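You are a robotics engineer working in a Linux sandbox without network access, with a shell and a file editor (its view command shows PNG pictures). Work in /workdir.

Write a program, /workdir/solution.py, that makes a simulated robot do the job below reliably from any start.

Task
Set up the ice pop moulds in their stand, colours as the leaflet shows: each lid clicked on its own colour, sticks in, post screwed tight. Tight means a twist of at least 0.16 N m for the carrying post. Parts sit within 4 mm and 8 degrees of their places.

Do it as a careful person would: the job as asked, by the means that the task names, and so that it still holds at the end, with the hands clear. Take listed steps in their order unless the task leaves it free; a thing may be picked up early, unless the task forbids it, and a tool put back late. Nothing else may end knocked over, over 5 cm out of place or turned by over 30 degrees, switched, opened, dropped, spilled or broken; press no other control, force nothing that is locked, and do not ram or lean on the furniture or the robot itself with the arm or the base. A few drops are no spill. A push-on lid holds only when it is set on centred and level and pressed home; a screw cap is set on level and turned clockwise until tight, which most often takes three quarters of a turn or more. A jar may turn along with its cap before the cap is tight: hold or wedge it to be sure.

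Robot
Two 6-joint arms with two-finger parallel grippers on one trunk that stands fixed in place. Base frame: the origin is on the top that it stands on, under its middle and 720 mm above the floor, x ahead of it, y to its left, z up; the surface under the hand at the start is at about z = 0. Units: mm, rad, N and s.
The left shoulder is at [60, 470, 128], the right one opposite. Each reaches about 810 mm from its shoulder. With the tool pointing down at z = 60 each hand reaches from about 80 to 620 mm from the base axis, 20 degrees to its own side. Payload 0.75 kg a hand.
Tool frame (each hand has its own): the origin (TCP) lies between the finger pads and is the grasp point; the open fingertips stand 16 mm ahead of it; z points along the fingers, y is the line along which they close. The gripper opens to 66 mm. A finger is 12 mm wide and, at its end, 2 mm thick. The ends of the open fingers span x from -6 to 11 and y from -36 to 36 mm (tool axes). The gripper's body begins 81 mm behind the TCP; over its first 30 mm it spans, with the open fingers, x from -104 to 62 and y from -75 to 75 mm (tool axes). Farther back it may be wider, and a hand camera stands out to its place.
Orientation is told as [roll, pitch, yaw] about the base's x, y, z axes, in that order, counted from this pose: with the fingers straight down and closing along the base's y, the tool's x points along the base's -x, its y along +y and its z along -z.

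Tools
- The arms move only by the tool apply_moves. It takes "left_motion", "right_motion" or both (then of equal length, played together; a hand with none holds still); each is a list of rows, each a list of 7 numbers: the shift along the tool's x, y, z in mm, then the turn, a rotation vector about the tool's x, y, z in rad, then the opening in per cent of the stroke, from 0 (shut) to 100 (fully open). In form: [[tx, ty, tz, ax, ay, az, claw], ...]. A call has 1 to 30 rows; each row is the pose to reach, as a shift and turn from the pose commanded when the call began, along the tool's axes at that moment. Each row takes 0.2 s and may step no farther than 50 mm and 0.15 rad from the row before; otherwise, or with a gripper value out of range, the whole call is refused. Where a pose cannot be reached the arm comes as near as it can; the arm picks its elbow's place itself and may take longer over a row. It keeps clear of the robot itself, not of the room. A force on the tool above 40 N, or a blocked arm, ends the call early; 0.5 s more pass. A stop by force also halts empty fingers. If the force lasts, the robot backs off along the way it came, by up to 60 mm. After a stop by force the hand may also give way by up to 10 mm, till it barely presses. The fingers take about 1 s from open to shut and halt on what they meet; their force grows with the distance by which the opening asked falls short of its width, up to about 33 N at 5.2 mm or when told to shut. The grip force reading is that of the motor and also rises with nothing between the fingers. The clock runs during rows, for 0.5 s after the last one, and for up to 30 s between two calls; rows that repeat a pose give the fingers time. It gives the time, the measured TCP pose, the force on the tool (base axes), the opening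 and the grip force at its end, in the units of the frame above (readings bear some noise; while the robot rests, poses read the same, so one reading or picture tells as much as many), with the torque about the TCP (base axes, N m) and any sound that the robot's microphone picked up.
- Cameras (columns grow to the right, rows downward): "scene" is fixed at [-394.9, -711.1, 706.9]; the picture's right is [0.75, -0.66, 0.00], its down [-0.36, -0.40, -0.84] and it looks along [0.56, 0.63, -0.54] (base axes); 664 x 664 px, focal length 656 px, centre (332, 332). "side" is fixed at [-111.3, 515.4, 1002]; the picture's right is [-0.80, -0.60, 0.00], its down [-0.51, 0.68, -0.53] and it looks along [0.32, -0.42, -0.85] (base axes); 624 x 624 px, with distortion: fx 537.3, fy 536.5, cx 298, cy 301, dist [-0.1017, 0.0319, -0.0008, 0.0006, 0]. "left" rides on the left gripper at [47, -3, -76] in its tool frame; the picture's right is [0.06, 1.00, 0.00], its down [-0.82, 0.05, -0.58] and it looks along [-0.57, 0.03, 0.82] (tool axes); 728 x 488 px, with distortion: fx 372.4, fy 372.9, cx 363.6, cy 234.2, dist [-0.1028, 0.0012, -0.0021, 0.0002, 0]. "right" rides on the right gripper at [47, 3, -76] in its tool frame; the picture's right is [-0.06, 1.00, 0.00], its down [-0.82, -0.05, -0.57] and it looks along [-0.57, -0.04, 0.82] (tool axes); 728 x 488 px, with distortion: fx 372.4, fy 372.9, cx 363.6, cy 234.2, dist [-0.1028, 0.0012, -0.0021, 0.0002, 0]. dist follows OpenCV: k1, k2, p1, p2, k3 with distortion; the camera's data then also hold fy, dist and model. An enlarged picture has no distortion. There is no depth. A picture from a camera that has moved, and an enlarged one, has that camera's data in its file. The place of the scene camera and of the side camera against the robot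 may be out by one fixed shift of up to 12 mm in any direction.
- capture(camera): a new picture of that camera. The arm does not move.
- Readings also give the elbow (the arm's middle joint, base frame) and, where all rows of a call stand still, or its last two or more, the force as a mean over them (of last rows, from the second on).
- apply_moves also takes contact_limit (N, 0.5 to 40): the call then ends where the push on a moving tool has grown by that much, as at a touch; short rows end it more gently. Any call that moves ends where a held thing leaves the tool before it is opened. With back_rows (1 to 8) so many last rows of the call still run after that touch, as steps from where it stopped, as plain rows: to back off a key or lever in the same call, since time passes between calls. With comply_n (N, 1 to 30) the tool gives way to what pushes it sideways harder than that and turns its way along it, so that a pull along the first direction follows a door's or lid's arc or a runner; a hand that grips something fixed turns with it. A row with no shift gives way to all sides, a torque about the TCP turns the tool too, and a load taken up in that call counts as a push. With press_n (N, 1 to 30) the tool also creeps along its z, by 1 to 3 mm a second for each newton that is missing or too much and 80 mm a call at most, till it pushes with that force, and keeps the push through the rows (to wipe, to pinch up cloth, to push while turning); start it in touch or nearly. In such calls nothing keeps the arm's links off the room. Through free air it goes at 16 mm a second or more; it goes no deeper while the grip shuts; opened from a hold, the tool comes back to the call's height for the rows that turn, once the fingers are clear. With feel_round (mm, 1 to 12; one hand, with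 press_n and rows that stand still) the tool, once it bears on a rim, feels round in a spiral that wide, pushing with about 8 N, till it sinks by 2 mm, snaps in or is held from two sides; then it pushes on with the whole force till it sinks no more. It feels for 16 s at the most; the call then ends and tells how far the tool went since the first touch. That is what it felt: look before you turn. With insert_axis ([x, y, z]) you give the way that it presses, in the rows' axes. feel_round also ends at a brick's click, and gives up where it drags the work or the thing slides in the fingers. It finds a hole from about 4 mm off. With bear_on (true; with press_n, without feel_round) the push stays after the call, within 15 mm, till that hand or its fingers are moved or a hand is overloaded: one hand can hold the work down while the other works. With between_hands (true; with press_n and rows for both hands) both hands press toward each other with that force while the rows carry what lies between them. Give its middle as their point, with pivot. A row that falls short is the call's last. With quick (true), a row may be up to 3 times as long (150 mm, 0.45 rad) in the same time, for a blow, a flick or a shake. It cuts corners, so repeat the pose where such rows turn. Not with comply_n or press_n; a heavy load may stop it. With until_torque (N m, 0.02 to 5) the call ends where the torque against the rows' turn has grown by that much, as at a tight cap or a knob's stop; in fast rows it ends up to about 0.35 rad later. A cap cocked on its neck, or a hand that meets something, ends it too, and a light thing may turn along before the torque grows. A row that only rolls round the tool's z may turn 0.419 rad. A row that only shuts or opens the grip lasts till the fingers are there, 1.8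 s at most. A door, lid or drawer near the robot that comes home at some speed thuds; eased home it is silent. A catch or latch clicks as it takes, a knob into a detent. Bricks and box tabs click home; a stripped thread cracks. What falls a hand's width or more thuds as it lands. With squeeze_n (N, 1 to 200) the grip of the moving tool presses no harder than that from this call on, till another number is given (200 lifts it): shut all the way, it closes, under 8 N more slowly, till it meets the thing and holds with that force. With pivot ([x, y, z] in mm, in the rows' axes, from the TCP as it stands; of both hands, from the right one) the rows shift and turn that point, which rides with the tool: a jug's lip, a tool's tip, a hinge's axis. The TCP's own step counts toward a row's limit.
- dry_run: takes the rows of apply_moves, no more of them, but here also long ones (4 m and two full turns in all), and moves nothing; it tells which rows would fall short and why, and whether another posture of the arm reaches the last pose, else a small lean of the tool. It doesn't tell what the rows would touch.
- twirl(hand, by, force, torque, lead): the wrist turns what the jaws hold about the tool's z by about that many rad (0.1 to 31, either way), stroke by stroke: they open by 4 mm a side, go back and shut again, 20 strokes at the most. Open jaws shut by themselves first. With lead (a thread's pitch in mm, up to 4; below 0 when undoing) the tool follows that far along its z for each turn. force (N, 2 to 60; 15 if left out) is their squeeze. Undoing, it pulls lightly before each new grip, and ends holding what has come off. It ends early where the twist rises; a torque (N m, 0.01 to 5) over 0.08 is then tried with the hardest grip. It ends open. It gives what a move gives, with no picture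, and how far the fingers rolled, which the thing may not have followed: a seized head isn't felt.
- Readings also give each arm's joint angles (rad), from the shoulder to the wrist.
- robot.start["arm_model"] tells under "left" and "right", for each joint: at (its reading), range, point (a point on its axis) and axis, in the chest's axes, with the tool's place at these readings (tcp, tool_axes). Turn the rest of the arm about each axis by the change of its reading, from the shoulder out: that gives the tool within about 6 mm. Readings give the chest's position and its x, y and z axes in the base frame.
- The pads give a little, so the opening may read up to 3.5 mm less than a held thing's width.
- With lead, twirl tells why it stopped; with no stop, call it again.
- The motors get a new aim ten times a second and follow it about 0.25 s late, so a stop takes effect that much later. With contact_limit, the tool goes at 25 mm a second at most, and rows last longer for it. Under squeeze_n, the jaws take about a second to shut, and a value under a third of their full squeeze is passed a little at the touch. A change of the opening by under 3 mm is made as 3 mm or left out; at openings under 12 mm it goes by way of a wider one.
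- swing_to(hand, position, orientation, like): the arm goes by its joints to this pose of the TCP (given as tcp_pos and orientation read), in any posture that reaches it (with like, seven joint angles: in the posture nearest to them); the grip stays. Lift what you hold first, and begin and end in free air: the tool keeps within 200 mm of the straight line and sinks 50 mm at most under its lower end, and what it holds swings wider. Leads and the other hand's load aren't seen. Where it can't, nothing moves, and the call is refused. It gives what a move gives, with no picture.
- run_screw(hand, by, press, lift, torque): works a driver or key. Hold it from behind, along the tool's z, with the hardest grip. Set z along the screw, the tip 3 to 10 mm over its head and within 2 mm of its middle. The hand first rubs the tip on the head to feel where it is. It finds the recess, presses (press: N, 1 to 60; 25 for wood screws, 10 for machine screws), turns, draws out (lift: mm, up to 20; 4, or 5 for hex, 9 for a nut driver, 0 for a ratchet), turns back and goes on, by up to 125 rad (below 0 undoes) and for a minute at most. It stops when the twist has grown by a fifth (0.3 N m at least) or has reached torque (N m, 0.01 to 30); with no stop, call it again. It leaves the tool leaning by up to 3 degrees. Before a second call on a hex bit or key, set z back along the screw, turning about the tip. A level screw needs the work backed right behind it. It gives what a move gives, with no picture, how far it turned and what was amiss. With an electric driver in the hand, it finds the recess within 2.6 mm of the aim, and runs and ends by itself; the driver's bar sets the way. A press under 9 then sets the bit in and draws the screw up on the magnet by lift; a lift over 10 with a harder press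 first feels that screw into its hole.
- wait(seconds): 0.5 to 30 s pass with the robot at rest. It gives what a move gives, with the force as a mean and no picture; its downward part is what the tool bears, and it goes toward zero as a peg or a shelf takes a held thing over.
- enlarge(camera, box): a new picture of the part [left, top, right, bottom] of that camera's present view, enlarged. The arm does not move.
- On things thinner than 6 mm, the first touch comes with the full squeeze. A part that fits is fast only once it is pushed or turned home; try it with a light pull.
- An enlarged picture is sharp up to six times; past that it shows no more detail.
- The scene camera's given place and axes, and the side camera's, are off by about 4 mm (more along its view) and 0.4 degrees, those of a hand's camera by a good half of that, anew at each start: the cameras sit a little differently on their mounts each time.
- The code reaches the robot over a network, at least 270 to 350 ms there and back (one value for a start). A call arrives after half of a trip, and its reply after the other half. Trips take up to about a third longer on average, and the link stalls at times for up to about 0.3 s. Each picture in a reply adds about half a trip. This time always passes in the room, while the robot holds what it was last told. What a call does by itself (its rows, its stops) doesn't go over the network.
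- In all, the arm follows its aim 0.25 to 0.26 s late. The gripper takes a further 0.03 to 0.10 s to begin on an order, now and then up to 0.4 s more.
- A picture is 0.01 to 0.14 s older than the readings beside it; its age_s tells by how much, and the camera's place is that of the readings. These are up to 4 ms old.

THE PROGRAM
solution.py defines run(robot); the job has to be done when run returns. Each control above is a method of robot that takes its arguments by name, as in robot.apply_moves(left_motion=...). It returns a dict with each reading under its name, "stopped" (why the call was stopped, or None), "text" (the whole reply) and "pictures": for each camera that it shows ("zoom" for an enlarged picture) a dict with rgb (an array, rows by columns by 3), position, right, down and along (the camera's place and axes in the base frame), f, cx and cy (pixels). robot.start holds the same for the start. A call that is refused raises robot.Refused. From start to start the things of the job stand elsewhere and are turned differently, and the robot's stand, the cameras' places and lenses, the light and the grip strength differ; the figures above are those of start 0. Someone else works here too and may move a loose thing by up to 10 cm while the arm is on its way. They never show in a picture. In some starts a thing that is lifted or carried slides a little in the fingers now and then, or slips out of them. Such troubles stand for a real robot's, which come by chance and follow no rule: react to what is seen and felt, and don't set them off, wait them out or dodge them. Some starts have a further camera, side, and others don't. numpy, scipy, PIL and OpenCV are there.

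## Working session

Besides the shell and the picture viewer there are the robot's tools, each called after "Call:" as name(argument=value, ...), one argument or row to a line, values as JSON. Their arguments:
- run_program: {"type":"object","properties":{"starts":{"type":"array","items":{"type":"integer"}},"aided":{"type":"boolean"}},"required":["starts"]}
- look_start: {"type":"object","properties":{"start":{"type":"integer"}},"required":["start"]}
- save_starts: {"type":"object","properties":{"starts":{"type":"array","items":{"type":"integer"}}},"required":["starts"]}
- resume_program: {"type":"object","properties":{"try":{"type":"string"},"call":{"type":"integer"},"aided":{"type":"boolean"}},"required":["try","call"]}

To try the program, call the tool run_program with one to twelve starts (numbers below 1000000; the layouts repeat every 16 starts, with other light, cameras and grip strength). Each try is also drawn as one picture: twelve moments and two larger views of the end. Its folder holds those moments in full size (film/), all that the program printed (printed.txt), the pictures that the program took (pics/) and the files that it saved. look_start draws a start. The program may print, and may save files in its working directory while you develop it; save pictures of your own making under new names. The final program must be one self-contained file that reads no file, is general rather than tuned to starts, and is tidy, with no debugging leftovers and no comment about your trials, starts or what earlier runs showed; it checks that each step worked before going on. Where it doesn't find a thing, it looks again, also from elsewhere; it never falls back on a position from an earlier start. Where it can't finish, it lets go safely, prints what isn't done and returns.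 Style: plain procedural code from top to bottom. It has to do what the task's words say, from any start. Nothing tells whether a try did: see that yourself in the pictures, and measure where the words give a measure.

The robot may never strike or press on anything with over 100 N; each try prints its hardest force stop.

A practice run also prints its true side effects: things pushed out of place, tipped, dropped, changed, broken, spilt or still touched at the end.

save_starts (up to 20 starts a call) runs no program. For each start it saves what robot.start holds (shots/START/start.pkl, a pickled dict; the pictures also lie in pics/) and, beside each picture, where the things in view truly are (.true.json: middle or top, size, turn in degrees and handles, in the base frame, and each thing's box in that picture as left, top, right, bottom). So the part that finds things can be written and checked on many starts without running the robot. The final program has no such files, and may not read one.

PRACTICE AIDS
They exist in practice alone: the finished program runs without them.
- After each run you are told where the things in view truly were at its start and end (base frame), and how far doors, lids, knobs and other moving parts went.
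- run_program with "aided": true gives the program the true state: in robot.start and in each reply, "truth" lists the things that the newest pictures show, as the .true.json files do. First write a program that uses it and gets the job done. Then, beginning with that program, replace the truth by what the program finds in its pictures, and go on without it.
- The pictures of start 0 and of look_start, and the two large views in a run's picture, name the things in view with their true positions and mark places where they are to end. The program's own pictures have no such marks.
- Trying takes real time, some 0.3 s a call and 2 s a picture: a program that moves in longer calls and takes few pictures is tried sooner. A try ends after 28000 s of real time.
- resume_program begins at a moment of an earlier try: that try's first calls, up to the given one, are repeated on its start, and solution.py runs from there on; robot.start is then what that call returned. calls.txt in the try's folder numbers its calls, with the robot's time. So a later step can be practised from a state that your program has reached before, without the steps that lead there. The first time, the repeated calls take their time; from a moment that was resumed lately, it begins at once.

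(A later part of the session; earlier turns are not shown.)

```bash
cd /workdir; cat src/f_find.py src/g_travel.py
```

```text
# ---------------------------------------------------------------- finding things

CELL = 3.0
TABLE = np.stack(np.meshgrid(np.arange(-60, 700, CELL), np.arange(-630, 630, CELL), [0.0]), -1)[:, :, 0]


def screens_for(view, but=()):
    """What may hide things in a view: the fingers and the other known things."""
    screens = [(t["form"], t["T"], 2.0) for name, t in things.items() if name not in but]
    if view["camera"] in HANDS:
        screens.append((finger_shape(round(view["width"])), view["tool"], 1.0))
    return screens


def middle_of(name):
    return apply(things[name]["T"], things[name]["form"]["middle"])


def overhead_edges(views, z):
    """The views' edges, laid onto the level plane at height z and averaged."""
    total, weight = 0, 0.7
    for view in views:
        P = TABLE + (0, 0, z)
        near = norm(P - view["T"][:3, 3], axis=2) < (600 if view["camera"] in HANDS else 2000)
        seen = cv2.erode((visible(view, P) * near).astype(np.float32), np.ones((5, 5)))[..., None]
        total = total + edge_tensor(lookup(lab_map(view), pixels(view, P))) * seen
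        weight = weight + seen
    return cv2.GaussianBlur(total / weight, (0, 0), 1.0)


def flat_candidates(views, form, z, count):
    """The poses on the table at which the edges of a shape's top, at height z, fit the views best."""
    A = overhead_edges(views, z)
    ends = form["ends"][(abs(form["ends"][:, :, 2] - z) < 0.1).all(1)]
    X = np.vstack([np.linspace(a, b, int(norm(a - b) / CELL) + 1) for a, b in ends])
    N = np.vstack([np.tile(unit(np.cross(UP, b - a)), (int(norm(a - b) / CELL) + 1, 1)) for a, b in ends])
    half = int(norm(X[:, :2], axis=1).max() / CELL) + 2
    best, best_yaw = np.full(A.shape[:2], -1.0), np.zeros(A.shape[:2])
    for yaw in np.radians(np.arange(0, 360, 3)):
        at = (X @ rot_z(yaw).T / CELL + half).round().astype(int)
        score = 0
        for k in range(3):
            kernel = np.zeros((2 * half + 1,) * 2, np.float32)
            np.add.at(kernel, (at[:, 1], at[:, 0]), edge_strength(np.eye(3)[k], N @ rot_z(yaw).T) / len(X))
            score = score + cv2.filter2D(A[..., k], -1, kernel, borderType=cv2.BORDER_CONSTANT)
        best_yaw = np.where(score > best, yaw, best_yaw)
        best = np.maximum(score, best)
    found = []
    for _ in range(count):
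        i, j = np.unravel_index(best.argmax(), best.shape)
        found.append(flat(*TABLE[i, j, :2], best_yaw[i, j]))
        best[max(i - 5, 0):i + 6, max(j - 5, 0):j + 6] = -1
    return found


def fit_alone(view, name, form, T, sigma, colour=None, coarse=True):
    """Fit a thing in one view; sigma is (sideways, up, tilt, turn), about its middle."""
    side, up, tilt, turn = sigma
    return fit([view], form, colour, T, shift(*apply(T, form["middle"])), (side, side, up, tilt, tilt, turn),
               [screens_for(view, [name])], coarse)


def find_flat(views, name, form, z):
    """Find a grey thing with a flat top anywhere on the table; it gives the best fit."""
    fits = []
    for T in flat_candidates(views, form, z, 3):
        P = apply(T, form["corners"])
        for view in sorted(views, key=lambda v: -visible(v, P).sum() / norm(v["T"][:3, 3] - T[:3, 3]) ** 0.5)[:3]:
            fits.append(fit_alone(view, name, form, T, (5, 1, 0.005, 0.03)))
    return max(fits, key=lambda f: f["quality"] * f["seen"] ** 0.5)




def weight_in(view, P, but=()):
    """How much a view tells about the points P: nothing where they are hidden, little from afar."""
    eye = view["T"][:3, 3]
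    weight = visible(view, P) * np.clip(330 / norm(P - eye, axis=-1), 0, 1) ** 2
    if weight.any():
        weight *= ~hidden(eye, P.reshape(-1, 3), screens_for(view, but)).reshape(weight.shape)
    return weight


def colours_at(views, P, colours, but=()):
    """How much of each colour the views show at the points P."""
    total, weight = np.zeros((len(colours),) + P.shape[:-1]), 0.15
    for view in views:
        w = weight_in(view, P, but)
        if w.any():
            total += [w * at_points(view, colour_map(view, colour), P) for colour in colours]
            weight = weight + w
    return total / weight


def best_views(views, name, T, form, count):
    P = apply(T, form["skin"][::len(form["skin"]) // 30 + 1])
    return sorted(views, key=lambda view: -weight_in(view, P, [name]).sum())[:count]


def find_leaflet(views):
    """Find the leaflet by its plan of the stand; it gives the pose, the colours in the slots' order and how sure they are."""
    spot, steps = np.array([500.0, 0, 0]), np.array([8, 8, 0.17])
    for counts in ((16, 55, 3), (4, 4, 5)):
        grid = spot + steps * np.array(list(itertools.product(*[range(-n, n + 1) for n in counts])))
        cells = PANEL - PANEL[6] * (1, 1, 0)
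        P = np.einsum("nij,kj->nki", Rotation.from_euler("z", grid[:, 2]).as_matrix(), cells) + grid[:, None] * (1, 1, 0)
        seen = colours_at(views, P, COLOURS + ("dark",), things)
        best = (seen[:6, :, :6].max(2).sum(0) + seen[6, :, 6]).argmax()
        spot, steps = grid[best], steps / 4
    T = flat(*spot) @ shift(*PANEL[6] * (-1, -1, 0))
    near = best_views(views, "leaflet", T, FORMS["leaflet"], 5)
    T = fit(near, FORMS["leaflet"], None, T, flat(*spot), (4, 4, 0.5, 0.002, 0.002, 0.05), [screens_for(v) for v in near])["T"]
    seen = seen[:6, best, :6]
    order = max(itertools.permutations(range(6)), key=lambda order: seen[order, range(6)].sum())
    return T, [COLOURS[k] for k in order], seen[order, range(6)].min()


def patches(view, colour):
    """The convex outlines of the patches of a colour."""
    mask = cv2.morphologyEx((colour_map(view, colour) > 0.5).astype(np.uint8), cv2.MORPH_CLOSE, np.ones((3, 3)))
    contours = cv2.findContours(mask * clear_map(view), cv2.RETR_EXTERNAL, cv2.CHAIN_APPROX_SIMPLE)[0]
    return [cv2.convexHull(c).astype(np.float32) for c in contours if cv2.contourArea(c) > 40]


def centroid(polygon):
    m = cv2.moments(polygon)
    return np.array([m["m10"], m["m01"]]) / max(m["m00"], 1e-6)


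def supports(view, u, height, but):
    """The levels on which a thing might rest whose middle, that high over its foot, is seen at the pixel u."""
    levels = np.arange(110.0, 0, -1)
    feet = at_height(view, np.tile(u, (len(levels), 1)), levels + height) - (0, 0, height + 0.5)
    inside = np.zeros(len(levels), bool)
    for name, thing in things.items():
        if name not in but and thing["kind"] not in ("robot", "leaflet"):
            P = apply(inv(thing["T"]), feet)
            for planes in thing["form"]["bulk"]:
                inside |= (P @ planes[:, :3].T + planes[:, 3]).max(1) < 0
    return [0.0] + list(levels[inside][:1])


def guesses(view, name, kind, colour, fallen):
    """Resting poses of a thing whose coloured part would look like a patch in the view, each with its likeness."""
    form, out = FORMS[kind], []
    rests = RESTS[kind][:1] if kind == "lid" and not fallen else RESTS[kind]
    for patch, rest in itertools.product(patches(view, colour), rests):
        paint = apply(rest, form["paint"])
        middle = (paint.min(0) + paint.max(0)) / 2
        area, u = cv2.contourArea(patch), centroid(patch)
        for floor in supports(view, u, middle[2], [name]) if fallen else [0.0]:
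            spot = at_height(view, u, floor + middle[2])[0]
            if not (-90 < spot[0] < WALL and abs(spot[1]) < 680):
                continue
            found = []
            for yaw in np.radians(np.arange(0, 180 if abs(rest[2, 2]) > 0.999 else 360, 12)):
                T = pose(rot_z(yaw), spot) @ shift(*-middle)
                hull = cv2.convexHull(pixels(view, apply(T, paint)).astype(np.float32))
                size = cv2.contourArea(hull)
                if not 0.4 < area / size < 2.5:
                    break
                off = u - centroid(hull)
                common = cv2.intersectConvexConvex(hull + off.astype(np.float32), patch)[0]
                found.append((min(common / (area + size - common), 1), shift(*at_height(view, u + off, spot[2])[0] - spot) @ T @ rest))
            out += sorted(found, key=lambda f: -f[0])[:1]
    return [(likeness, T) for likeness, T in out if likeness > 0.55]


def agreement(views, name, kind, colour, T):
    """How well the views bear out a thing at the pose T: about 1 if it is there."""
    score, count = 0, 8
    for view in views:
        edge = outline(view, FORMS[kind], T, screens_for(view, [name]), 80)
        if len(edge["X"]) >= 4:
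            u, n = edge_pixels(view, (inv(view["T"]) @ T)[None], edge)
            score += outline_score(view, edge, u, n, colour, 1.5)[0]
            count += len(edge["X"])
    return score / count


def post_guesses(views, fallen):
    """Poses of the lying post with its knob where the views agree on something dark."""
    rest = RESTS["post"][0]
    knob = apply(rest, (0, 0, 111))
    peaks = []
    for floor in (0, 23, 41, PLATE) if fallen else (0,):
        P = TABLE[::2, ::2] + (0, 0, floor + knob[2])
        dark = cv2.GaussianBlur(colours_at(views, P, ["dark"], ["post"])[0], (0, 0), 1.2)
        dark -= 0.7 * cv2.blur(dark, (13, 13))
        top = (dark == cv2.dilate(dark, np.ones((7, 7)))) & (dark > 0.2)
        peaks += zip(dark[top] - 0.002 * floor, P[top])
    out = []
    for _, spot in sorted(peaks, key=lambda peak: -peak[0])[:4]:
        near = sorted(views, key=lambda view: -weight_in(view, spot + circle(40, 0), ["post"]).sum())[:3]
        poses = [pose(rot_z(yaw), spot) @ shift(*-knob) @ rest for yaw in np.radians(np.arange(0, 360, 6))]
        out.append(max(poses, key=lambda T: agreement(near, "post", "post", "dark", T)))
    return out


def painted_guesses(views, name, kind, colour, fallen):
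    """The likeliest few poses of a coloured part."""
    found = [guess for view in views for guess in guesses(view, name, kind, colour, fallen)]
    if not found:
        return []
    paint = FORMS[kind]["paint"]
    core = 0.3 * paint.mean(0) + 0.7 * paint[::len(paint) // 12]
    filled = colours_at(views, np.array([apply(T, core) for _, T in found]), [colour], [name])[0].mean(1)
    out = []
    for k in np.argsort(-filled * [likeness ** 2 for likeness, _ in found])[:12]:
        T = found[k][1]
        if filled[k] > 0.35 and all(norm(T[:3, 3] - U[:3, 3]) > 8 or angle(T[:3, 2], U[:3, 2]) > 0.3 for U in out):
            out.append(T)
    return out[:4]


def find_loose(views, name, kind, colour, fallen=False):
    """Find a loose part; it gives the pose and how well the views agree with it."""
    form, best = FORMS[kind], (None, 0.0)
    for T in post_guesses(views, fallen) if kind == "post" else painted_guesses(views, name, kind, colour, fallen):
        near = best_views(views, name, T, form, 4)
        fits = [fit_alone(near[0], name, form, T, (3, 1, 0.01, 0.15), colour),
                fit(near[:3], form, colour, T, shift(*apply(T, form["middle"])), (6, 6, 8, 0.25, 0.25, 0.25),
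                    [screens_for(view, [name]) for view in near])]
        for found, trust in zip(fits, (1.0, 0.7 if kind == "post" else 0.85)):
            if gap(form, found["T"], FORMS["robot"], np.eye(4)) < -10:
                continue
            best = max(best, (found["T"], trust * agreement(near, name, kind, colour, found["T"])), key=lambda b: b[1])
        if best[1] > 1.05 and not fallen:
            break
    return best


# ---------------------------------------------------------------- getting about

WALL = 690.0


def clearance(hand, T, opening, load=None, but=(), load_but=()):
    """The least gap between the things and a hand at the pose T, with its forearm and its load (form, grip)."""
    form = hand_shape(round(opening))
    corners = apply(T, form["corners"])
    forearm = np.linspace(*elbow_and_wrist(hand, joints_for(hand, T)), 12)
    least = min(30.0, 3 * corners[:, 2].min(), WALL - corners[:, 0].max())
    for name, thing in things.items():
        if name in but:
            continue
        least = min(least, gap(form, T, thing["form"], thing["T"]))
        if forearm[:, 2].min() < 330:
            least = min(least, distance(thing["form"], thing["T"], forearm, 65.0) - 35)
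        if load and name not in load_but:
            least = min(least, gap(load[0], T @ load[1], thing["form"], thing["T"]))
    return least


def load_of(hand):
    name = arms[hand]["holds"]
    return (things[name]["form"], arms[hand]["grip"]) if name else None


def clearance_now(hand, T):
    arm = arms[hand]
    return clearance(hand, T, max(arm["width"], arm["claw"]), load_of(hand), [n for n in things if rides_on(n, arm["holds"])])


def raised(hand, T, height):
    """The pose above T at which the hand and its load pass over that height, drawn in until it can be reached."""
    load = load_of(hand)
    low = apply(T, hand_shape(66)["corners"])[:, 2].min()
    if load:
        low = min(low, apply(T @ load[1], load[0]["corners"])[:, 2].min())
    T = shift(0, 0, max(height - low, 0)) @ T
    for _ in range(30):
        q = joints_for(hand, T)
        if leeway(hand, q) > 0:
            break
        out = np.array([np.cos(q[0]), np.sin(q[0]), 0])
        T = shift(*out * (-8 if q[2] < 1.5 else 8)) @ T
    return np.clip(q, LOWEST + arms[hand]["offset"], HIGHEST + arms[hand]["offset"])


def path_margin(hand, path, enough):
    """By how much a joint path keeps clear beyond what is asked: 15 mm, or near its ends what they have."""
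    ends = [forward(hand, q) for q in (path[0], path[-1])]
    at_ends = [clearance_now(hand, T) for T in ends]
    worst = np.inf
    for a, b in zip(path, path[1:]):
        count = int(abs(b - a) @ (500, 500, 400, 200, 200, 120) / 25) + 1
        for q in np.linspace(a, b, count + 1)[1:]:
            T = forward(hand, q)
            asked = min([15] + [c - 2 + 0.1 * norm(T[:3, 3] - E[:3, 3]) for c, E in zip(at_ends, ends)])
            worst = min(worst, clearance_now(hand, T) - asked)
            if worst < enough:
                return worst
    return worst


def travel(robot, hand, T):
    """Go to a pose by a way that keeps clear of all known things and passes over loose ones."""
    here, start, goal = tool(hand), joints(hand), joints_for(hand, T)
    ways = [[raised(hand, here, h), raised(hand, T, h)] for h in (125, 165, 210, 270)]
    if norm(here[:2, 3] - T[:2, 3]) < 45 and abs(goal - start).max() < 0.5:
        ways.insert(0, [])
    rng = np.random.default_rng(0)
    for _ in range(30):
        via = [shift(*rng.normal(size=2) * 35, 0) @ U for U in (here, blend(here, T, 0.5), T)]
        ways.append([raised(hand, U, rng.uniform(110, 260)) for U in via])
    best, margin = None, -6.0
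    for way in ways:
        found = path_margin(hand, [start] + way + [goal], margin)
        if found > margin:
            best, margin = way, found
        if margin >= 0:
            break
    if best is None:
        raise Failed("no clear way for the %s hand" % hand)
    reply = drive(robot, hand, [q for q in best if min(abs(q - start).max(), abs(q - goal).max()) > 0.01] + [goal])
    check_move(hand, reply, T, 25)


def check_move(hand, reply, T, within):
    if reply["stopped"] or norm(tool(hand)[:3, 3] - T[:3, 3]) > within:
        raise Failed("the %s hand did not get there (%s)" % (hand, reply["stopped"]))


def park(robot, hand):
    T = tool_pose(270, 1.15 * SHOULDERS[hand][1], 270)
    if norm(tool(hand)[:3, 3] - T[:3, 3]) > 40:
        travel(robot, hand, T)


def other_hand(hand):
    return HANDS[1 - HANDS.index(hand)]


@functools.lru_cache(None)
def lookouts(hand):
    """Tool poses, high over the table, from which a hand's camera can look."""
    inward = -np.sign(SHOULDERS[hand][1])
    poses = []
    for r, turn, z, yaw, pitch in itertools.product((220, 310, 400, 480), range(-30, 101, 18), (190, 300),
                                                    range(-135, 136, 45), (-0.4, 0.0, 0.35)):
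        a = inward * np.radians(turn)
        x, y = SHOULDERS[hand][:2] + r * np.array([np.cos(a), np.sin(a)])
        T = tool_pose(x, y, z, a + np.radians(yaw), pitch)
        if leeway(hand, joints_for(hand, T)) > 0.05 and apply(T, hand_shape(66)["corners"])[:, 0].max() < 370 + 0.55 * z:
            poses.append(T)
    return np.array(poses)


def sight(view, P):
    """How well a hand's camera, like that of the view, would see the points P from each lookout."""
    hand = view["camera"]
    cameras = lookouts(hand) @ arms[hand]["mount"]
    way = P[None] - cameras[:, None, :3, 3]
    length = norm(way, axis=2)
    Q = way @ cameras[:, :3, :3]
    seen = lookup(clear_map(view), project(view, Q)) * (Q[..., 2] > 0.6 * length)
    return seen * np.clip((640 - length) / 320, 0, 1) * np.clip(-way[..., 2] / length / 0.35 - 1.2, 0, 1)


def look_out(robot, hand, value):
    """Take a picture from the best-valued lookout that is clear and can be reached."""
    park(robot, other_hand(hand))
    for k in np.argsort(-value)[:60]:
        if clearance_now(hand, lookouts(hand)[k]) > 29:
            travel(robot, hand, lookouts(hand)[k])
            return k, look(robot, hand)
    raise Failed("no place to look from")
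```

```bash
cd /workdir; cat src/h_survey.py src/i_plan.py
```

```text
# ---------------------------------------------------------------- calibration and survey

SURE = dict(mould=0.65, lid=0.65, post=0.65, stick=0.45)

open_views = {}


def calibrate_mount(view):
    """Find where a hand's camera sits, from the edges of the fingers in its picture."""
    hand = view["camera"]
    tips = shape([finger(view["width"], side, FINGER_TIP) for side in (-1, 1)])
    knuckles = shape([finger(view["width"], side, ((-14, -5, 40, 8, 60), (-70, -15, 40, 0, 60))) for side in (-1, 1)])
    found = fit([view], tips, "dark", view["tool"], view["T"], (1.6, 1.6, 3.5, 0.003, 0.003, 0.003),
                [[(knuckles, view["tool"], 0)]])
    if found["quality"] > 0.7:
        arms[hand]["mount"] = inv(found["T"]) @ view["T"]
        open_views[hand] = correct_view(view)
    return found["quality"] > 0.7


def sight_stand(view):
    """Fit the stand in a view whose camera may be some degrees off."""
    form, T = FORMS["stand"], things["stand"]["T"]
    fingers = screens_for(view, things)
    pivot = view["tool"] @ shift(0, 0, -HAND_LENGTH)
    fits = []
    for spread in (0.012, 0.03, 0.06):
        rough = fit([view], form, None, T, pivot, (8, 8, 8, spread, spread, spread), [fingers])
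        fits.append(fit([view], form, None, rough["T"], rough["T"] @ shift(0, 0, PLATE), (4, 4, 4, 0.04, 0.04, 0.04),
                        [fingers], False))
        if fits[-1]["quality"] > 0.8:
            break
    return max(fits, key=lambda f: f["count"] * f["quality"])


def solve_offsets(sightings):
    """The joints' offsets and the stand's place that explain the sightings (view, pose in the camera, weights)."""
    T = things["stand"]["T"]
    begin = np.r_[T[:2, 3], heading(T), np.zeros(12)]
    spread = np.r_[12, 12, 0.03, np.full(12, 0.05)]
    top = shift(0, 0, PLATE)

    def residuals(x):
        out = [(x - begin) / spread]
        for view, C, W in sightings:
            hand = view["camera"]
            seen = forward(hand, view["read"] + x[3:].reshape(2, 6)[HANDS.index(hand)]) @ arms[hand]["mount"] @ C
            out.append(W @ untwist(inv(flat(*x[:3]) @ top) @ seen @ top))
        return np.concatenate(out)

    x = least_squares(residuals, np.r_[begin[:3], arms["left"]["offset"], arms["right"]["offset"]],
                      x_scale=spread, loss="soft_l1", f_scale=2).x
    things["stand"]["T"] = flat(*x[:3])
    for hand, offset in zip(HANDS, x[3:].reshape(2, 6)):
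        arms[hand]["offset"] = offset


def calibrate_arms(robot):
    """Look at the stand from unlike postures and work out how far each joint's reading is off."""
    sightings, views = [], []
    for hand in HANDS:
        postures = np.array([joints_for(hand, T) for T in lookouts(hand)])
        novelty, good = np.ones(len(postures)), 0
        for _ in range(9):
            marks = apply(things["stand"]["T"], [(x, y, PLATE) for x in (-130, -60, 0, 60, 130) for y in (-65, 0, 65)])
            k, view = look_out(robot, hand, sight(open_views[hand], marks).mean(1) * novelty)
            novelty *= 1 - 0.9 * np.exp(-norm((postures - postures[k]) * (2, 1.5, 1.5, 1, 1, 0.8), axis=1) ** 2 / 1.5)
            found = sight_stand(view)
            views.append(view)
            if found["quality"] > 0.6 and found["count"] > 50:
                spread = inv(found["info"] + np.diag([0.01] * 3 + [100] * 3)) + np.diag([0.6 ** 2] * 3 + [0.003 ** 2] * 3)
                sightings.append((view, inv(view["T"]) @ found["T"], np.linalg.cholesky(inv(spread)).T))
                solve_offsets(sightings)
                good += 1
            if good == 5:
                break
        if good < 3:
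            raise Failed("the %s hand's camera cannot make out the stand" % hand)
    return [correct_view(view) for view in views]


def sweep(robot, views, hand, count):
    """Take more pictures with one hand, of the parts of the table that the views show least."""
    P = TABLE[::13, ::13].reshape(-1, 3) + (0, 0, 15)
    P = P[(P[:, 0] < 620) & (abs(P[:, 1]) < 600)]
    P = P[[min(distance(t["form"], t["T"], p[None]) for t in things.values() if t["colour"] is None) > 5 for p in P]]
    table = sight(open_views[hand], P)
    seen = sum(visible(v, P) * ~hidden(v["T"][:3, 3], P, screens_for(v)) * (norm(P - v["T"][:3, 3], axis=1) < 520)
               for v in views if v["camera"] in HANDS) + np.zeros(len(P))
    for _ in range(count):
        k, view = look_out(robot, hand, table @ 0.3 ** seen)
        views.append(view)
        seen += np.minimum(3 * table[k], 1)
        table[k] = 0


def align_fixed(view):
    """Put a fixed camera's place right by the stand in its picture."""
    T = things["stand"]["T"]
    found = fit([view], FORMS["stand"], None, T, view["T"], (7, 7, 9, 0.005, 0.005, 0.005), [[]])
    if found["quality"] > 0.6:
        fixed_cameras[view["camera"]] = T @ inv(found["T"]) @ view["T"]
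    correct_view(view)


def face_stand(views):
    """Turn the stand's frame so that its y points to its front: the side with the blue label, else the nearer one."""
    T = things["stand"]["T"]
    if T[0, 1] > 0:
        T = T @ HALF_TURN
    label = np.array([(x, 72, z) for x in range(-40, 41, 5) for z in (9, 13, 17, 21)])
    near, far = (colours_at(views, apply(U, label), ["blue"], []).mean() for U in (T, T @ HALF_TURN))
    things["stand"]["T"] = T @ HALF_TURN if far > 2 * near + 0.1 else T


def find_the_rest(views):
    """Enter those things that the views show and that are not known yet; it gives the names of the missing ones."""
    missing = []
    for name, form, z in (("block", FULL_BLOCK, 41), ("tray", FORMS["tray"], 23)):
        if name not in things:
            found = find_flat(views, name, form, z)
            if found["quality"] > 0.75 and found["seen"] > 0.3:
                add_thing(name, name, level(found["T"]))
            else:
                missing.append(name)
    if "block" in things and "stick 1" not in things:
        for k, seat in enumerate(STICK_SEATS):
            add_thing("stick %d" % (k + 1), "stick", things["block"]["T"] @ seat, None, "block")
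    for name, kind, colour in [(c + " " + kind, kind, c) for kind in ("mould", "lid") for c in COLOURS] + [("post", "post", "dark")]:
        if name not in things:
            T, sure = find_loose(views, name, kind, colour)
            if sure > SURE[kind]:
                add_thing(name, kind, T, colour)
            else:
                missing.append(name)
    return missing


def survey(robot):
    """Calibrate the cameras and arms and find all things; it gives the colours in the order of the slots."""
    set_up_arms(robot.start)
    add_thing("robot", "robot", np.eye(4))
    for hand in HANDS:
        take_aim(robot, hand)
        calibrate_mount(make_view(robot.start["pictures"][hand], hand))
        park(robot, hand)
        if hand not in open_views and not calibrate_mount(look(robot, hand)):
            raise Failed("the %s hand's camera cannot make out the fingers" % hand)
    fixed = [look(robot, camera) for camera in robot.start["pictures"] if camera not in HANDS]
    found = max((find_flat([view], "stand", FORMS["stand"], PLATE) for view in fixed), key=lambda f: f["quality"] * f["seen"] ** 0.5)
    add_thing("stand", "stand", level(found["T"]))
    views = calibrate_arms(robot)
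    for view in fixed:
        align_fixed(view)
    views += fixed
    order = None
    for count in (4, 3, 3):
        for hand in HANDS[::-1]:
            sweep(robot, views, hand, count)
        if order is None:
            T, colours, sure = find_leaflet(views)
            if sure < 0.5:
                continue
            order = colours
            add_thing("leaflet", "leaflet", level(T))
            face_stand(views)
        missing = find_the_rest(views)
        if not missing:
            return order
    if order is None:
        raise Failed("the leaflet cannot be read")
    print("not found:", ", ".join(missing))
    return order


# ---------------------------------------------------------------- choosing grips

GRIP_HEIGHT = dict(mould=86, lid=12.5, stick=94, post=68)
TIPS_PAST = dict(mould=10, lid=3, stick=10, post=7)
WIDTHS = dict(mould=(56, 32), lid=(56, 32), stick=(19.6, 7.8), post=(None, 16))
DEPTH = dict(mould=PLATE - FLOOR, lid=LID_PLUG, stick=STICK_BLADE, post=6.0)
PAD_MIDDLE, SPARE, HOVER, BACK = 4.0, 10.0, 22.0, 50.0


def pad_point(kind):
    return np.array([PAD_MIDDLE, 0, 16 - TIPS_PAST[kind]])


@functools.lru_cache(None)
def grips(kind):
    """The ways to hold a part: (hand, the tool's pose in the part's frame, width, cost)."""
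    found = []
    tilts = (52, 60, 68, 76, 90, 110) if kind == "post" else (0, 5, 10, 16, 24, 34, 45, 57, 70, 90, 110, 135, 157, 180)
    for axis, sign, tilt in itertools.product((0, 1), (1, -1), sorted({s * t for t in tilts for s in (1, -1)} - {-180})):
        width = WIDTHS[kind][axis]
        if width is None:
            continue
        R = rot_z(np.pi / 2 * (sign - axis * sign if axis == 0 else 1 - sign)) @ rot_y(np.radians(tilt)) @ FINGERS_DOWN
        G = pose(R, (0, 0, GRIP_HEIGHT[kind])) @ shift(*-pad_point(kind))
        if gap(hand_shape(round(width + SPARE)), G, FORMS[kind], np.eye(4)) > 1.5:
            found += [(hand, G, width, 0.2 * (width > 50)) for hand in HANDS]
    return found


def blindness(hand, kind, G):
    """The cost of a grip in which the hand's camera does not see the part's foot and what lies under it."""
    camera = G @ arms[hand]["mount"]
    view = dict(open_views[hand], T=camera)
    along_stick = kind == "stick" and angle(camera[:3, 3], UP) < 0.12
    return 2.5 * (along_stick or not in_picture(view, np.array([(0, 0, 0), (0, 0, -15)]), 20).all())


def seat_pose(place):
    """A place is (host, the pose in the host's frame), or with no host a pose on the table."""
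    host, T = place
    return things[host]["T"] @ T if host else T


def probes(kind, place, G):
    """The tool's poses for taking or leaving a part: at it, backed off, and lifted."""
    at = seat_pose(place) @ G
    lift = (DEPTH[kind] if place[0] else 0) + HOVER
    return np.array([at, at @ shift(0, 0, -BACK / 2), at @ shift(0, 0, -BACK), shift(0, 0, lift) @ at])


def reach_cost(hand, tools):
    least = leeway(hand, joints_for(hand, tools)).min(0)
    lean = np.arccos(np.clip(-tools[0, :, 2, 2], -1, 1))
    return np.where((least > 0.02) & (lean < 1.4), 3 * np.maximum(0.2 - least, 0) + (lean / 0.75) ** 2, np.inf)


def crowding_cost(name, place, hand, G, width, needed=1):
    but = [other for other in things if rides_on(other, name)]
    least = 8.0
    for T in probes(things[name]["kind"], place, G):
        least = min(least, clearance(hand, T, width + SPARE, None, but))
        if least < needed:
            return np.inf
    return 0.06 * (8 - least) ** 2


def table_places(name):
    """Free places on the table, between the two arms, where a part can be put down to be gripped anew."""
    kind, form = things[name]["kind"], things[name]["form"]
    rests = RESTS[kind][:2] if kind == "lid" and things[name]["T"][2, 2] < -0.5 else RESTS[kind][:1]
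    others = [t for other, t in things.items() if other != name]
    spots = list(itertools.product(range(110, 171, 30), range(-120, 121, 30)))
    spots += list(itertools.product((110, 190, 270, 350, 430), (-360, -270, -190, 190, 270, 360)))
    places = []
    for (x, y), rest in itertools.product(spots, rests):
        column = np.array([(x, y, 5.0), (x, y, 50.0)])
        room = min(distance(t["form"], t["T"], column, 90.0) for t in others)
        for yaw in np.radians(np.arange(0, 360, 30)) if room > 30 else ():
            T = flat(x, y, yaw) @ rest
            if room > norm(apply(rest, form["corners"])[:, :2], axis=1).max() + 14 or \
                    min(gap(form, T, t["form"], t["T"]) for t in others) > 14:
                places.append((None, T))
    return places


def cheapest_chain(cost, goals, relay):
    """The cheapest row of (place, grip) entries that leads from the first place to one of the next so many."""
    held, chains = cost[0], [[(0, g)] for g in range(cost.shape[1])]
    best = (np.inf, None)
    for _ in range(3):
        total = held + cost
        via, arrival = total.argmin(1), total.min(1)
        p = 1 + arrival[1:goals + 1].argmin()
        if arrival[p] < best[0]:
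            best = (arrival[p], chains[via[p]] + [(p, via[p])])
        arrival[:goals + 1] = np.inf
        total = arrival[:, None] + cost + relay
        held = total.min(0)
        chains = [chains[via[p]] + [(p, via[p]), (p, g)] for g, p in enumerate(total.argmin(0))]
    return best


def plan(name, goals, relays):
    """The first leg of the best way to bring a part to one of the goals: (cost, hand, grip, width, place)."""
    thing = things[name]
    kind = thing["kind"]
    choices = grips(kind) + [(hand, inv(arm["grip"]), arm["span"], 0) for hand, arm in arms.items() if arm["holds"] == name]
    here = place_of(name)
    blind = np.array([blindness(hand, kind, G) for hand, G, _, _ in choices])
    G, left = np.array([c[1] for c in choices]), np.array([c[0] == "left" for c in choices])
    rows, crowding = [], {}
    for places in ([here] + goals, None):
        places = places or [here] + goals + relays + table_places(name)
        for place in places[len(rows):]:
            row = np.array([c[3] for c in choices]) + (blind if place[0] and rows else 0)
            row[left] += reach_cost("left", probes(kind, place, G[left]))
            row[~left] += reach_cost("right", probes(kind, place, G[~left]))
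            rows.append(row)
        cost = np.array(rows)
        if len(choices) > len(grips(kind)):
            cost[0], cost[0, -1], crowding[0, len(choices) - 1] = np.inf, 0, 0
        for entry, more in crowding.items():
            cost[entry] += more
        while True:
            total, chain = cheapest_chain(cost, len(goals), 1.5)
            unknown = [entry for entry in chain or () if entry not in crowding]
            if not unknown:
                break
            p, g = unknown[0] if unknown[0][0] == 0 else unknown[-1]
            crowding[p, g] = crowding_cost(name, places[p], *choices[g][:3])
            cost[p, g] += crowding[p, g]
        if total < 2.2:
            break
    if chain is None:
        raise Failed("no hand can bring the %s to its place" % name)
    return (total, *choices[chain[0][1]][:3], places[chain[1][0]])
```

```bash
cd /workdir; cat src/j_watch.py src/k_act.py; cat dev/h.py dev/exp8.py
```

```text
# ---------------------------------------------------------------- keeping track of things

def refit(view, name, sigma, T=None, coarse=True):
    """Fit a thing anew and, if it was seen well, take over its pose; sigma is (sideways, up, tilt, turn)."""
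    thing = things[name]
    form, T, but = thing["form"], thing["T"] if T is None else T, [name]
    if thing["kind"] == "mould" and guests(name):
        form, but = FORMS["capped"], [name] + guests(name)
    side, up, tilt, turn = sigma
    top = apply(T, (0, 0, PLATE if name == "stand" else GRIP_HEIGHT.get(thing["kind"], 40)))
    found = fit([view], form, thing["colour"], T, shift(*top), (side, side, up, tilt, tilt, turn),
                [screens_for(view, but)], coarse)
    seen = found["quality"] > (0.4 if name == "post" else 0.6) and found["count"] > 20
    if seen:
        move_thing(name, found["T"])
    return seen


def sight_thing(view, name, rough):
    """Measure a thing from close by, going by what it sits in; it tells whether the thing is there."""
    thing = things[name]
    if name in ("stand", "block"):
        return refit(view, name, (5, 3, 0.015, 0.025) if rough else (2, 1.5, 0.012, 0.012), level(thing["T"]))
    if thing["host"] is None:
        return refit(view, name, (6, 3, 0.025, 0.12) if rough else (2, 1.5, 0.02, 0.03))
    host_seen = sight_thing(view, thing["host"], rough)
    if thing["kind"] == "lid":
        return host_seen
    return refit(view, name, (0.7, 0.4, 0.01, 0.015) if host_seen else (4, 2, 0.015, 0.03), None, not host_seen)


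def sight_load(view, rough):
    """Measure how the held thing sits in the fingers."""
    arm = arms[view["camera"]]
    name = arm["holds"]
    thing = things[name]
    pivot = view["tool"] @ shift(*pad_point(thing["kind"]))
    sigma = np.array((1.2, 0.4, 1.2, 0.012, 0.025, 0.012))
    for wider in (1, 4) if rough else (0.6, 2, 4):
        found = fit([view], thing["form"], thing["colour"], view["tool"] @ arm["grip"], pivot,
                    sigma * (wider, 1, wider, 1, wider, 1), [screens_for(view, [name])])
        if found["quality"] > (0.4 if name == "post" else 0.7) and found["count"] > 20:
            arm["grip"] = inv(view["tool"]) @ found["T"]
            move_thing(name, found["T"])
            return True
    return False


def is_loose(name):
    thing = things[name]
    return thing["kind"] in RESTS and thing["host"] is None and all(arm["holds"] != name for arm in arms.values())


def strays(view):
    """The colours of those patches on the table that no known thing explains."""
    found = []
    for colour in COLOURS:
        known = [(t["form"], t["T"], 8.0) for t in things.values() if t["colour"] == colour or t["kind"] in ("leaflet", "stand")]
        for patch in patches(view, colour):
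            spot = at_height(view, centroid(patch), 0)
            if cv2.contourArea(patch) > 400 and norm(spot - view["T"][:3, 3]) < 330 and spot[0, 0] > -60 \
                    and not hidden(view["T"][:3, 3], spot, known)[0]:
                found.append(colour)
    return found


def sight_neighbours(view, name):
    """Measure the loose parts round a thing anew; those that have been moved count as lost."""
    for other in [n for n in things if n != name and is_loose(n) and norm(middle_of(n) - middle_of(name)) < 140]:
        thing = things[other]
        in_view = (weight_in(view, apply(thing["T"], thing["form"]["paint"]), [other]) > 0).mean()
        if in_view > 0.6 and not sight_thing(view, other, True):
            lose(other, False)
    for colour in strays(view):
        for other in [n for n in things if n != name and is_loose(n) and things[n]["colour"] == colour]:
            lose(other, False)


def recall_part(views, name):
    """Enter a lost part again if the views show it."""
    part = lost[name]
    T, sure = find_loose(views, name, part["kind"], part["colour"], part["fallen"])
    if sure > SURE[part["kind"]]:
        add_thing(name, part["kind"], T, part["colour"])
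        del lost[name]


def nearer_hand(point):
    """The hand to look at a point with: the nearer one, unless it holds something."""
    return min(HANDS, key=lambda hand: norm(point - SHOULDERS[hand]) + 400 * bool(arms[hand]["holds"]))


def look_about(robot, point, count):
    """Look at the table round a point, from one side after another; after each look it yields the views so far."""
    hand = nearer_hand(point)
    P = np.vstack([circle(r, 15, *point[:2], n=6 + r // 10) for r in (10, 50, 100, 150)])
    table, seen, views = sight(open_views[hand], P), np.zeros(len(P)), []
    for _ in range(count):
        k, view = look_out(robot, hand, table @ 0.4 ** seen)
        views.append(view)
        seen += np.minimum(3 * table[k], 1)
        table[norm(lookouts(hand)[:, :3, 3] - lookouts(hand)[k, :3, 3], axis=1) < 5] = 0
        yield views


def find_again(robot, name):
    """Look for a lost part, first round its last place and then all over the table."""
    for views in look_about(robot, apply(lost[name]["T"], lost[name]["form"]["middle"]), 4):
        if len(views) > 1:
            recall_part(views, name)
        if name not in lost:
            return
    for hand in HANDS:
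        if not arms[hand]["holds"]:
            sweep(robot, views, hand, 5)
            recall_part(views + [look(robot, camera) for camera in fixed_cameras], name)
            if name not in lost:
                return
    raise Failed("the %s cannot be found" % name)


def find_holder_again(robot, name):
    """Look for the stand or the block round its last place, and take its contents along."""
    old = things[name]["T"]
    for views in look_about(robot, old[:3, 3], 4):
        if sight_thing(views[-1], name, True):
            return
        inside = {other: things.pop(other) for other in [n for n in things if n != name and rides_on(n, name)]}
        found = find_flat(views, name, things[name]["form"], PLATE if name == "stand" else 41)
        things.update(inside)
        if found["quality"] > 0.55 and norm(found["T"][:3, 3] - old[:3, 3]) < 150:
            T = level(found["T"])
            move_thing(name, T @ HALF_TURN if name == "stand" and T[:3, 0] @ old[:3, 0] < 0 else T)
            return
    raise Failed("the %s cannot be found" % name)


# ---------------------------------------------------------------- picking and placing

def squared_up(grip, kind):
    """The pose of a part in the tool's frame once the fingers have centred and straightened it."""
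    axis = abs(grip[1, :2]).argmax()
    across = grip[:3, axis] * np.sign(grip[1, axis])
    if kind == "post":
        across = unit(np.array([0, 1, 0]) - grip[1, 2] * grip[:3, 2])
    point = apply(grip, (0, 0, GRIP_HEIGHT[kind]))
    return shift(point[0], 0, point[2]) @ twist(np.r_[0, 0, 0, np.cross(across, (0, 1, 0))]) @ shift(*-point) @ grip


def holder_of(name):
    return holder_of(things[name]["host"]) if things[name]["host"] else name


def place_of(name):
    host = things[name]["host"]
    return host, inv(things[host]["T"]) @ things[name]["T"] if host else things[name]["T"]


def back_off(robot, hand):
    glide(robot, hand, tool(hand) @ shift(0, 0, -BACK))


def missed(robot, name):
    """Deal with a thing that is not where it was."""
    holder = holder_of(name)
    if holder in ("stand", "block"):
        find_holder_again(robot, holder)
    else:
        lose(name, False)
    return Failed("the %s is not where it was" % name)


def pick(robot, hand, name, G, width):
    thing, arm = things[name], arms[hand]
    kind, opening = thing["kind"], min(width + SPARE, STROKE)
    park(robot, other_hand(hand))
    arm["claw"] = opening
    travel(robot, hand, thing["T"] @ G @ shift(0, 0, -BACK))
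    view = look(robot, hand)
    if not sight_thing(view, name, True):
        raise missed(robot, name)
    sight_neighbours(view, name)
    for other in list(lost):
        recall_part([view], other)
    if crowding_cost(name, place_of(name), hand, G, width, -1) == np.inf:
        raise Failed("there is no room for that grip on the %s" % name)
    at = thing["T"] @ G
    if norm(apply(inv(at), tool(hand)[:3, 3])[:2]) > 2.5:
        glide(robot, hand, at @ shift(0, 0, -0.7 * BACK))
    check_move(hand, glide(robot, hand, at), at, 6)
    if not sight_thing(look(robot, hand), name, False):
        back_off(robot, hand)
        raise Failed("the %s is not between the fingers" % name)
    settle(robot, hand, thing["T"] @ G, pad_point(kind), 0.9, 2)
    grip = squared_up(inv(tool(hand)) @ thing["T"], kind)
    set_jaws(robot, hand, 0)
    if not width - 5 < arm["width"] < width + 2:
        set_jaws(robot, hand, opening)
        back_off(robot, hand)
        raise Failed("the fingers did not close on the %s" % name)
    up = shift(0, 0, (DEPTH[kind] if thing["host"] else 0) + HOVER) @ tool(hand)
    arm.update(holds=name, grip=grip, span=width)
    thing["host"] = None
    check_move(hand, glide(robot, hand, up, 12, False), up, 10)


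def over(hand, place, height):
    """The tool's pose that holds its load at that height over a place."""
    return shift(0, 0, height) @ seat_pose(place) @ inv(arms[hand]["grip"])


def height_over(hand, place):
    return apply(tool(hand), arms[hand]["grip"][:3, 3])[2] - seat_pose(place)[2, 3]


def line_up(robot, hand, place, entry):
    """Bring the load's foot just over a place, guided by the hand's camera."""
    arm = arms[hand]
    travel(robot, hand, over(hand, place, entry + HOVER))
    for height, rough in ((6, True), (3, False)):
        view = look(robot, hand)
        if not sight_load(view, rough):
            raise Failed("the %s cannot be made out in the hand" % arm["holds"])
        if place[0] and not sight_thing(view, place[0], rough) and rough:
            raise missed(robot, place[0])
        settle(robot, hand, over(hand, place, entry + height), arm["grip"][:3, 3], 1.0 if rough else 0.7, 3)


def lower(robot, hand, place, height, slack):
    """Lower the load to a height over its place; it tells whether it got there."""
    reply = glide(robot, hand, over(hand, place, height), 10, False)
    return not reply["stopped"] and height_over(hand, place) < height + slack


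def let_go(robot, hand, place):
    arm = arms[hand]
    name, arm["holds"] = arm["holds"], None
    set_jaws(robot, hand, min(arm["span"] + SPARE, STROKE))
    things[name]["host"] = place[0]
    move_thing(name, seat_pose(place))
    back_off(robot, hand)


def press(robot, hand, force):
    """Push straight down with that force."""
    aim = arms[hand]["aim"]
    return send(robot, hand, [aim] * 10, press_n=force, insert_axis=(-aim[2, :3]).tolist())


def put(robot, hand, place):
    name = arms[hand]["holds"]
    kind = things[name]["kind"]
    entry = DEPTH[kind] if place[0] else 0
    line_up(robot, hand, place, entry)
    steps = dict(mould=(entry - 14, 0), lid=(1,), stick=(entry - 8, 0), post=(-1,))[kind] if place[0] else (-1,)
    for height in steps:
        if not lower(robot, hand, place, height, 4.5):
            glide(robot, hand, over(hand, place, entry + HOVER), 12, False)
            raise Failed("the %s did not go in" % name)
    if kind == "lid" and place[0]:
        press(robot, hand, 22)
    let_go(robot, hand, place)
    if not sight_thing(look(robot, hand), name, True):
        lose(name, True)
        raise Failed("the %s did not stay in its place" % name)


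def bring(robot, name, goals, relays=()):
    """Bring a part to one of its goals, by way of other places if need be; it gives the hand that put it there."""
    for _ in range(9):
        try:
            while lost:
                find_again(robot, next(iter(lost)))
            _, hand, G, width, place = plan(name, goals, list(relays))
            if arms[hand]["holds"] != name:
                pick(robot, hand, name, G, width)
            put(robot, hand, place)
            if any(place is goal for goal in goals):
                return hand
        except Failed as trouble:
            print(trouble)
    raise Failed("the %s is not in its place" % name)




# ======== development harness
import pickle,time,os,json
np.set_printoptions(precision=2,suppress=True,linewidth=200)
def T3(T): return f"({T[0,3]:.1f},{T[1,3]:.1f},{T[2,3]:.1f}|{np.degrees(heading(T)):.1f} t{np.degrees(angle(T[:3,2],UP)):.1f})"
def gd(G): return f"{'xy'[int(abs(G[1,1])>.5)]}{np.degrees(np.arctan2(G[2,0],-G[2,2])):.0f}"
LOGF=open('dev.txt','w');STATE=dict(n=0,clock=0,t0=time.time(),extra={})
def D(*a): print(f"[{STATE['n']} {STATE['clock']:.0f}]",*a,file=LOGF,flush=True)
class Proxy:
    def __init__(s,r): s.r=r;s.start=r.start;s.Refused=r.Refused
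    def __getattr__(s,k):
        def f(**kw):
            STATE['n']+=1
            try: o=getattr(s.r,k)(**kw)
            except s.Refused as e: D('REFUSED',k,str(e)[:200]);raise
            STATE['clock']=o.get('clock',STATE['clock']);STATE['last']=o
            known=('stopped','text','pictures','clock','truth','taken')
            odd={a:b for a,b in o.items() if a not in known and not a.startswith(('left','right','chest','camera'))}
            if o.get('stopped') or odd: D('  !!',k,o.get('stopped'),odd)
            if k in('twirl',) or 'feel_round' in kw: D('  text',[l for l in o['text'].split('\n') if not l.startswith(('left_','right_','chest','clock'))])
            return o
        return f
def draw(view,form,T,im,col,screens=(),most=300,r=12):
    e=outline(view,form,T,screens,most)
    if len(e['X']):
        for u in pixels(view,apply(T,e['X'])): cv2.circle(im,(int(u[0]*16),int(u[1]*16)),r,col,-1,cv2.LINE_AA,4)
def snap(view,tag):
    im=np.ascontiguousarray(view['rgb']).astype(np.uint8).copy()
    for n,t in things.items():
        if n!='robot': draw(view,t['form'],t['T'],im,(255,0,255) if t['colour'] not in('purple','red') else (0,255,255),screens_for(view,[n]),90 if t['kind'] in('lid','mould','stick','post') else 200)
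    cv2.putText(im,f"{STATE['n']} {tag}",(4,im.shape[0]-8),0,0.6,(255,255,0),1,cv2.LINE_AA)
    cv2.imwrite(f"s{STATE['n']:04d}.jpg",im[...,::-1],[1,88])
def state():
    return dict(things={n:{k:v for k,v in t.items() if k!='form'} for n,t in things.items()},lost={n:{k:v for k,v in t.items() if k!='form'} for n,t in lost.items()},arms=arms,fixed=fixed_cameras,n=STATE['n'],extra=STATE['extra'])
def checkpoint(tag):
    pickle.dump(dict(state(),open=open_views),open(f"ck{STATE['n']:04d}.pkl",'wb'));D('CHECKPOINT',tag,f"real {time.time()-STATE['t0']:.0f}s")
def restore(path,robot):
    global view_numbers
    c=pickle.load(open(path,'rb'));things.update({n:dict(t,form=FORMS[t['kind']]) for n,t in c['things'].items()});arms.update(c['arms']);fixed_cameras.update(c['fixed']);open_views.update(c['open']);[a.setdefault('span',0) for a in arms.values()];STATE.update(n=c['n'],extra=c['extra']);view_numbers=itertools.count(10000)
def wrapf(name,show=None,before=None):
    f=globals().get(name)
    if f is None: return
    def g(*a,**k):
        if before: before(*a,**k)
        try: o=f(*a,**k)
        except Failed as e: D('FAILED in',name,e);raise
        if show: show(o,*a,**k)
        return o
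    globals()[name]=g
VIEW=[None]
def flush_view():
    if VIEW[0] is not None:
        v,n=VIEW[0];m=STATE['n'];STATE['n']=n
        held={a['holds']:things[a['holds']]['T'] for a in arms.values() if a['holds']}
        snap(v,v['camera']);STATE['n']=m;VIEW[0]=None
def on_look(o,robot,cam):
    VIEW[0]=(o,STATE['n'])
    pickle.dump(dict(state(),view={k:v for k,v in o.items() if k not in('rgb','clear')},png=cv2.imencode('.webp',o['rgb'],[64,101])[1]),open(f"v{STATE['n']:04d}.pkl",'wb'))
wrapf('look',on_look,lambda *a:flush_view())
wrapf('send',None,lambda *a,**k:flush_view())
def on_fit(o,views,form,*a,**k):
    if STATE.get('fits'): D('    fit',next((n for n,f in FORMS.items() if f is form),'?'),f"q{o['quality']:.2f} n{o['count']} seen{o['seen']:.2f}",o['x'][:3].round(1),np.degrees(o['x'][3:]).round(1))
wrapf('fit',on_fit)
wrapf('settle',lambda o,robot,h,*a,**k:D('  settle',o.round(1),'F',arms[h]['force']))
wrapf('plan',lambda o,n,*a:D('plan',n,T3(things[n]['T']),f'{o[0]:.1f}',o[1],gd(o[2]),o[4][0],T3(seat_pose(o[4]))))
wrapf('set_jaws',lambda o,robot,h,w,*a,**k:D('  jaws',h,round(w,1),'->',arms[h]['width'],o[h+'_finger_force']))
wrapf('sight_load',lambda o,v,r:D('  load',o,untwist(arms[v['camera']]['grip'])[:3].round(1),'axis',np.degrees(arms[v['camera']]['grip'][:3,2]).round(1)))
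for n_ in('pick','line_up','let_go','find_again','find_holder_again'): wrapf(n_,None,lambda *a,n_=n_,**k:D(n_))
wrapf('survey',lambda o,r:(D('survey',{h:np.degrees(arms[h]['offset']).round(1) for h in HANDS},{n:T3(t['T']) for n,t in things.items()}),STATE.update(fits=1),STATE['extra'].update(order=o),checkpoint('survey')))
wrapf('lose',None,lambda n,f:D('LOST',n,f))
wrapf('recall_part',lambda o,v,n:D('  recall',n,T3(things[n]['T']) if n in things else None))
wrapf('lower',lambda o,r,h,p,z,s:D('  lower',z,'->',round(height_over(h,p),1),o,'F',arms[h]['force']))
wrapf('press',lambda o,r,h,f:D('  press',f,T3(tool(h)),'F',o[h+'_ft_force']),lambda r,h,f:D('  before',T3(tool(h))))
wrapf('put');wrapf('travel')
wrapf('bring',lambda o,r,n,*a:(flush_view(),checkpoint('brought '+n)))
def run(robot):
    robot=Proxy(robot)
    restore('/workdir/runs/013_start0/ck0070.pkl',robot);STATE['fits']=1
    bring(robot,'post',[('stand',flat(0,0,y,PLATE+6)) for y in np.radians(np.arange(0,360,15))])
    hand='left';park(robot,'right');arms[hand]['claw']=44
    def top(up): 
        p=things['post']['T'][:3,3];return tool_pose(p[0],p[1],p[2]+105+16+up,-1.1)
    travel(robot,hand,top(45));v=look(robot,hand);sight_thing(v,'stand',True);refit(v,'post',(.5,3,.01,.01));D(T3(inv(things['stand']['T'])@things['post']['T']))
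    glide(robot,hand,top(0));v=look(robot,hand);sight_thing(v,'stand',False);refit(v,'post',(.5,3,.01,.01));D(T3(inv(things['stand']['T'])@things['post']['T']))
    settle(robot,hand,top(0));checkpoint('knob')
    for k in range(5):
        r=note(robot.twirl(hand=hand,by=3.2,force=20,torque=0.25,lead=2.0));D(r['left_torque'],r['left_ft_force'],T3(tool(hand)),arms[hand]['width'],arms[hand]['read'])
        v=look(robot,hand);sight_thing(v,'stand',True);refit(v,'post',(.5,3,.01,.01));D(T3(things['stand']['T']),T3(inv(things['stand']['T'])@things['post']['T']));flush_view()
```

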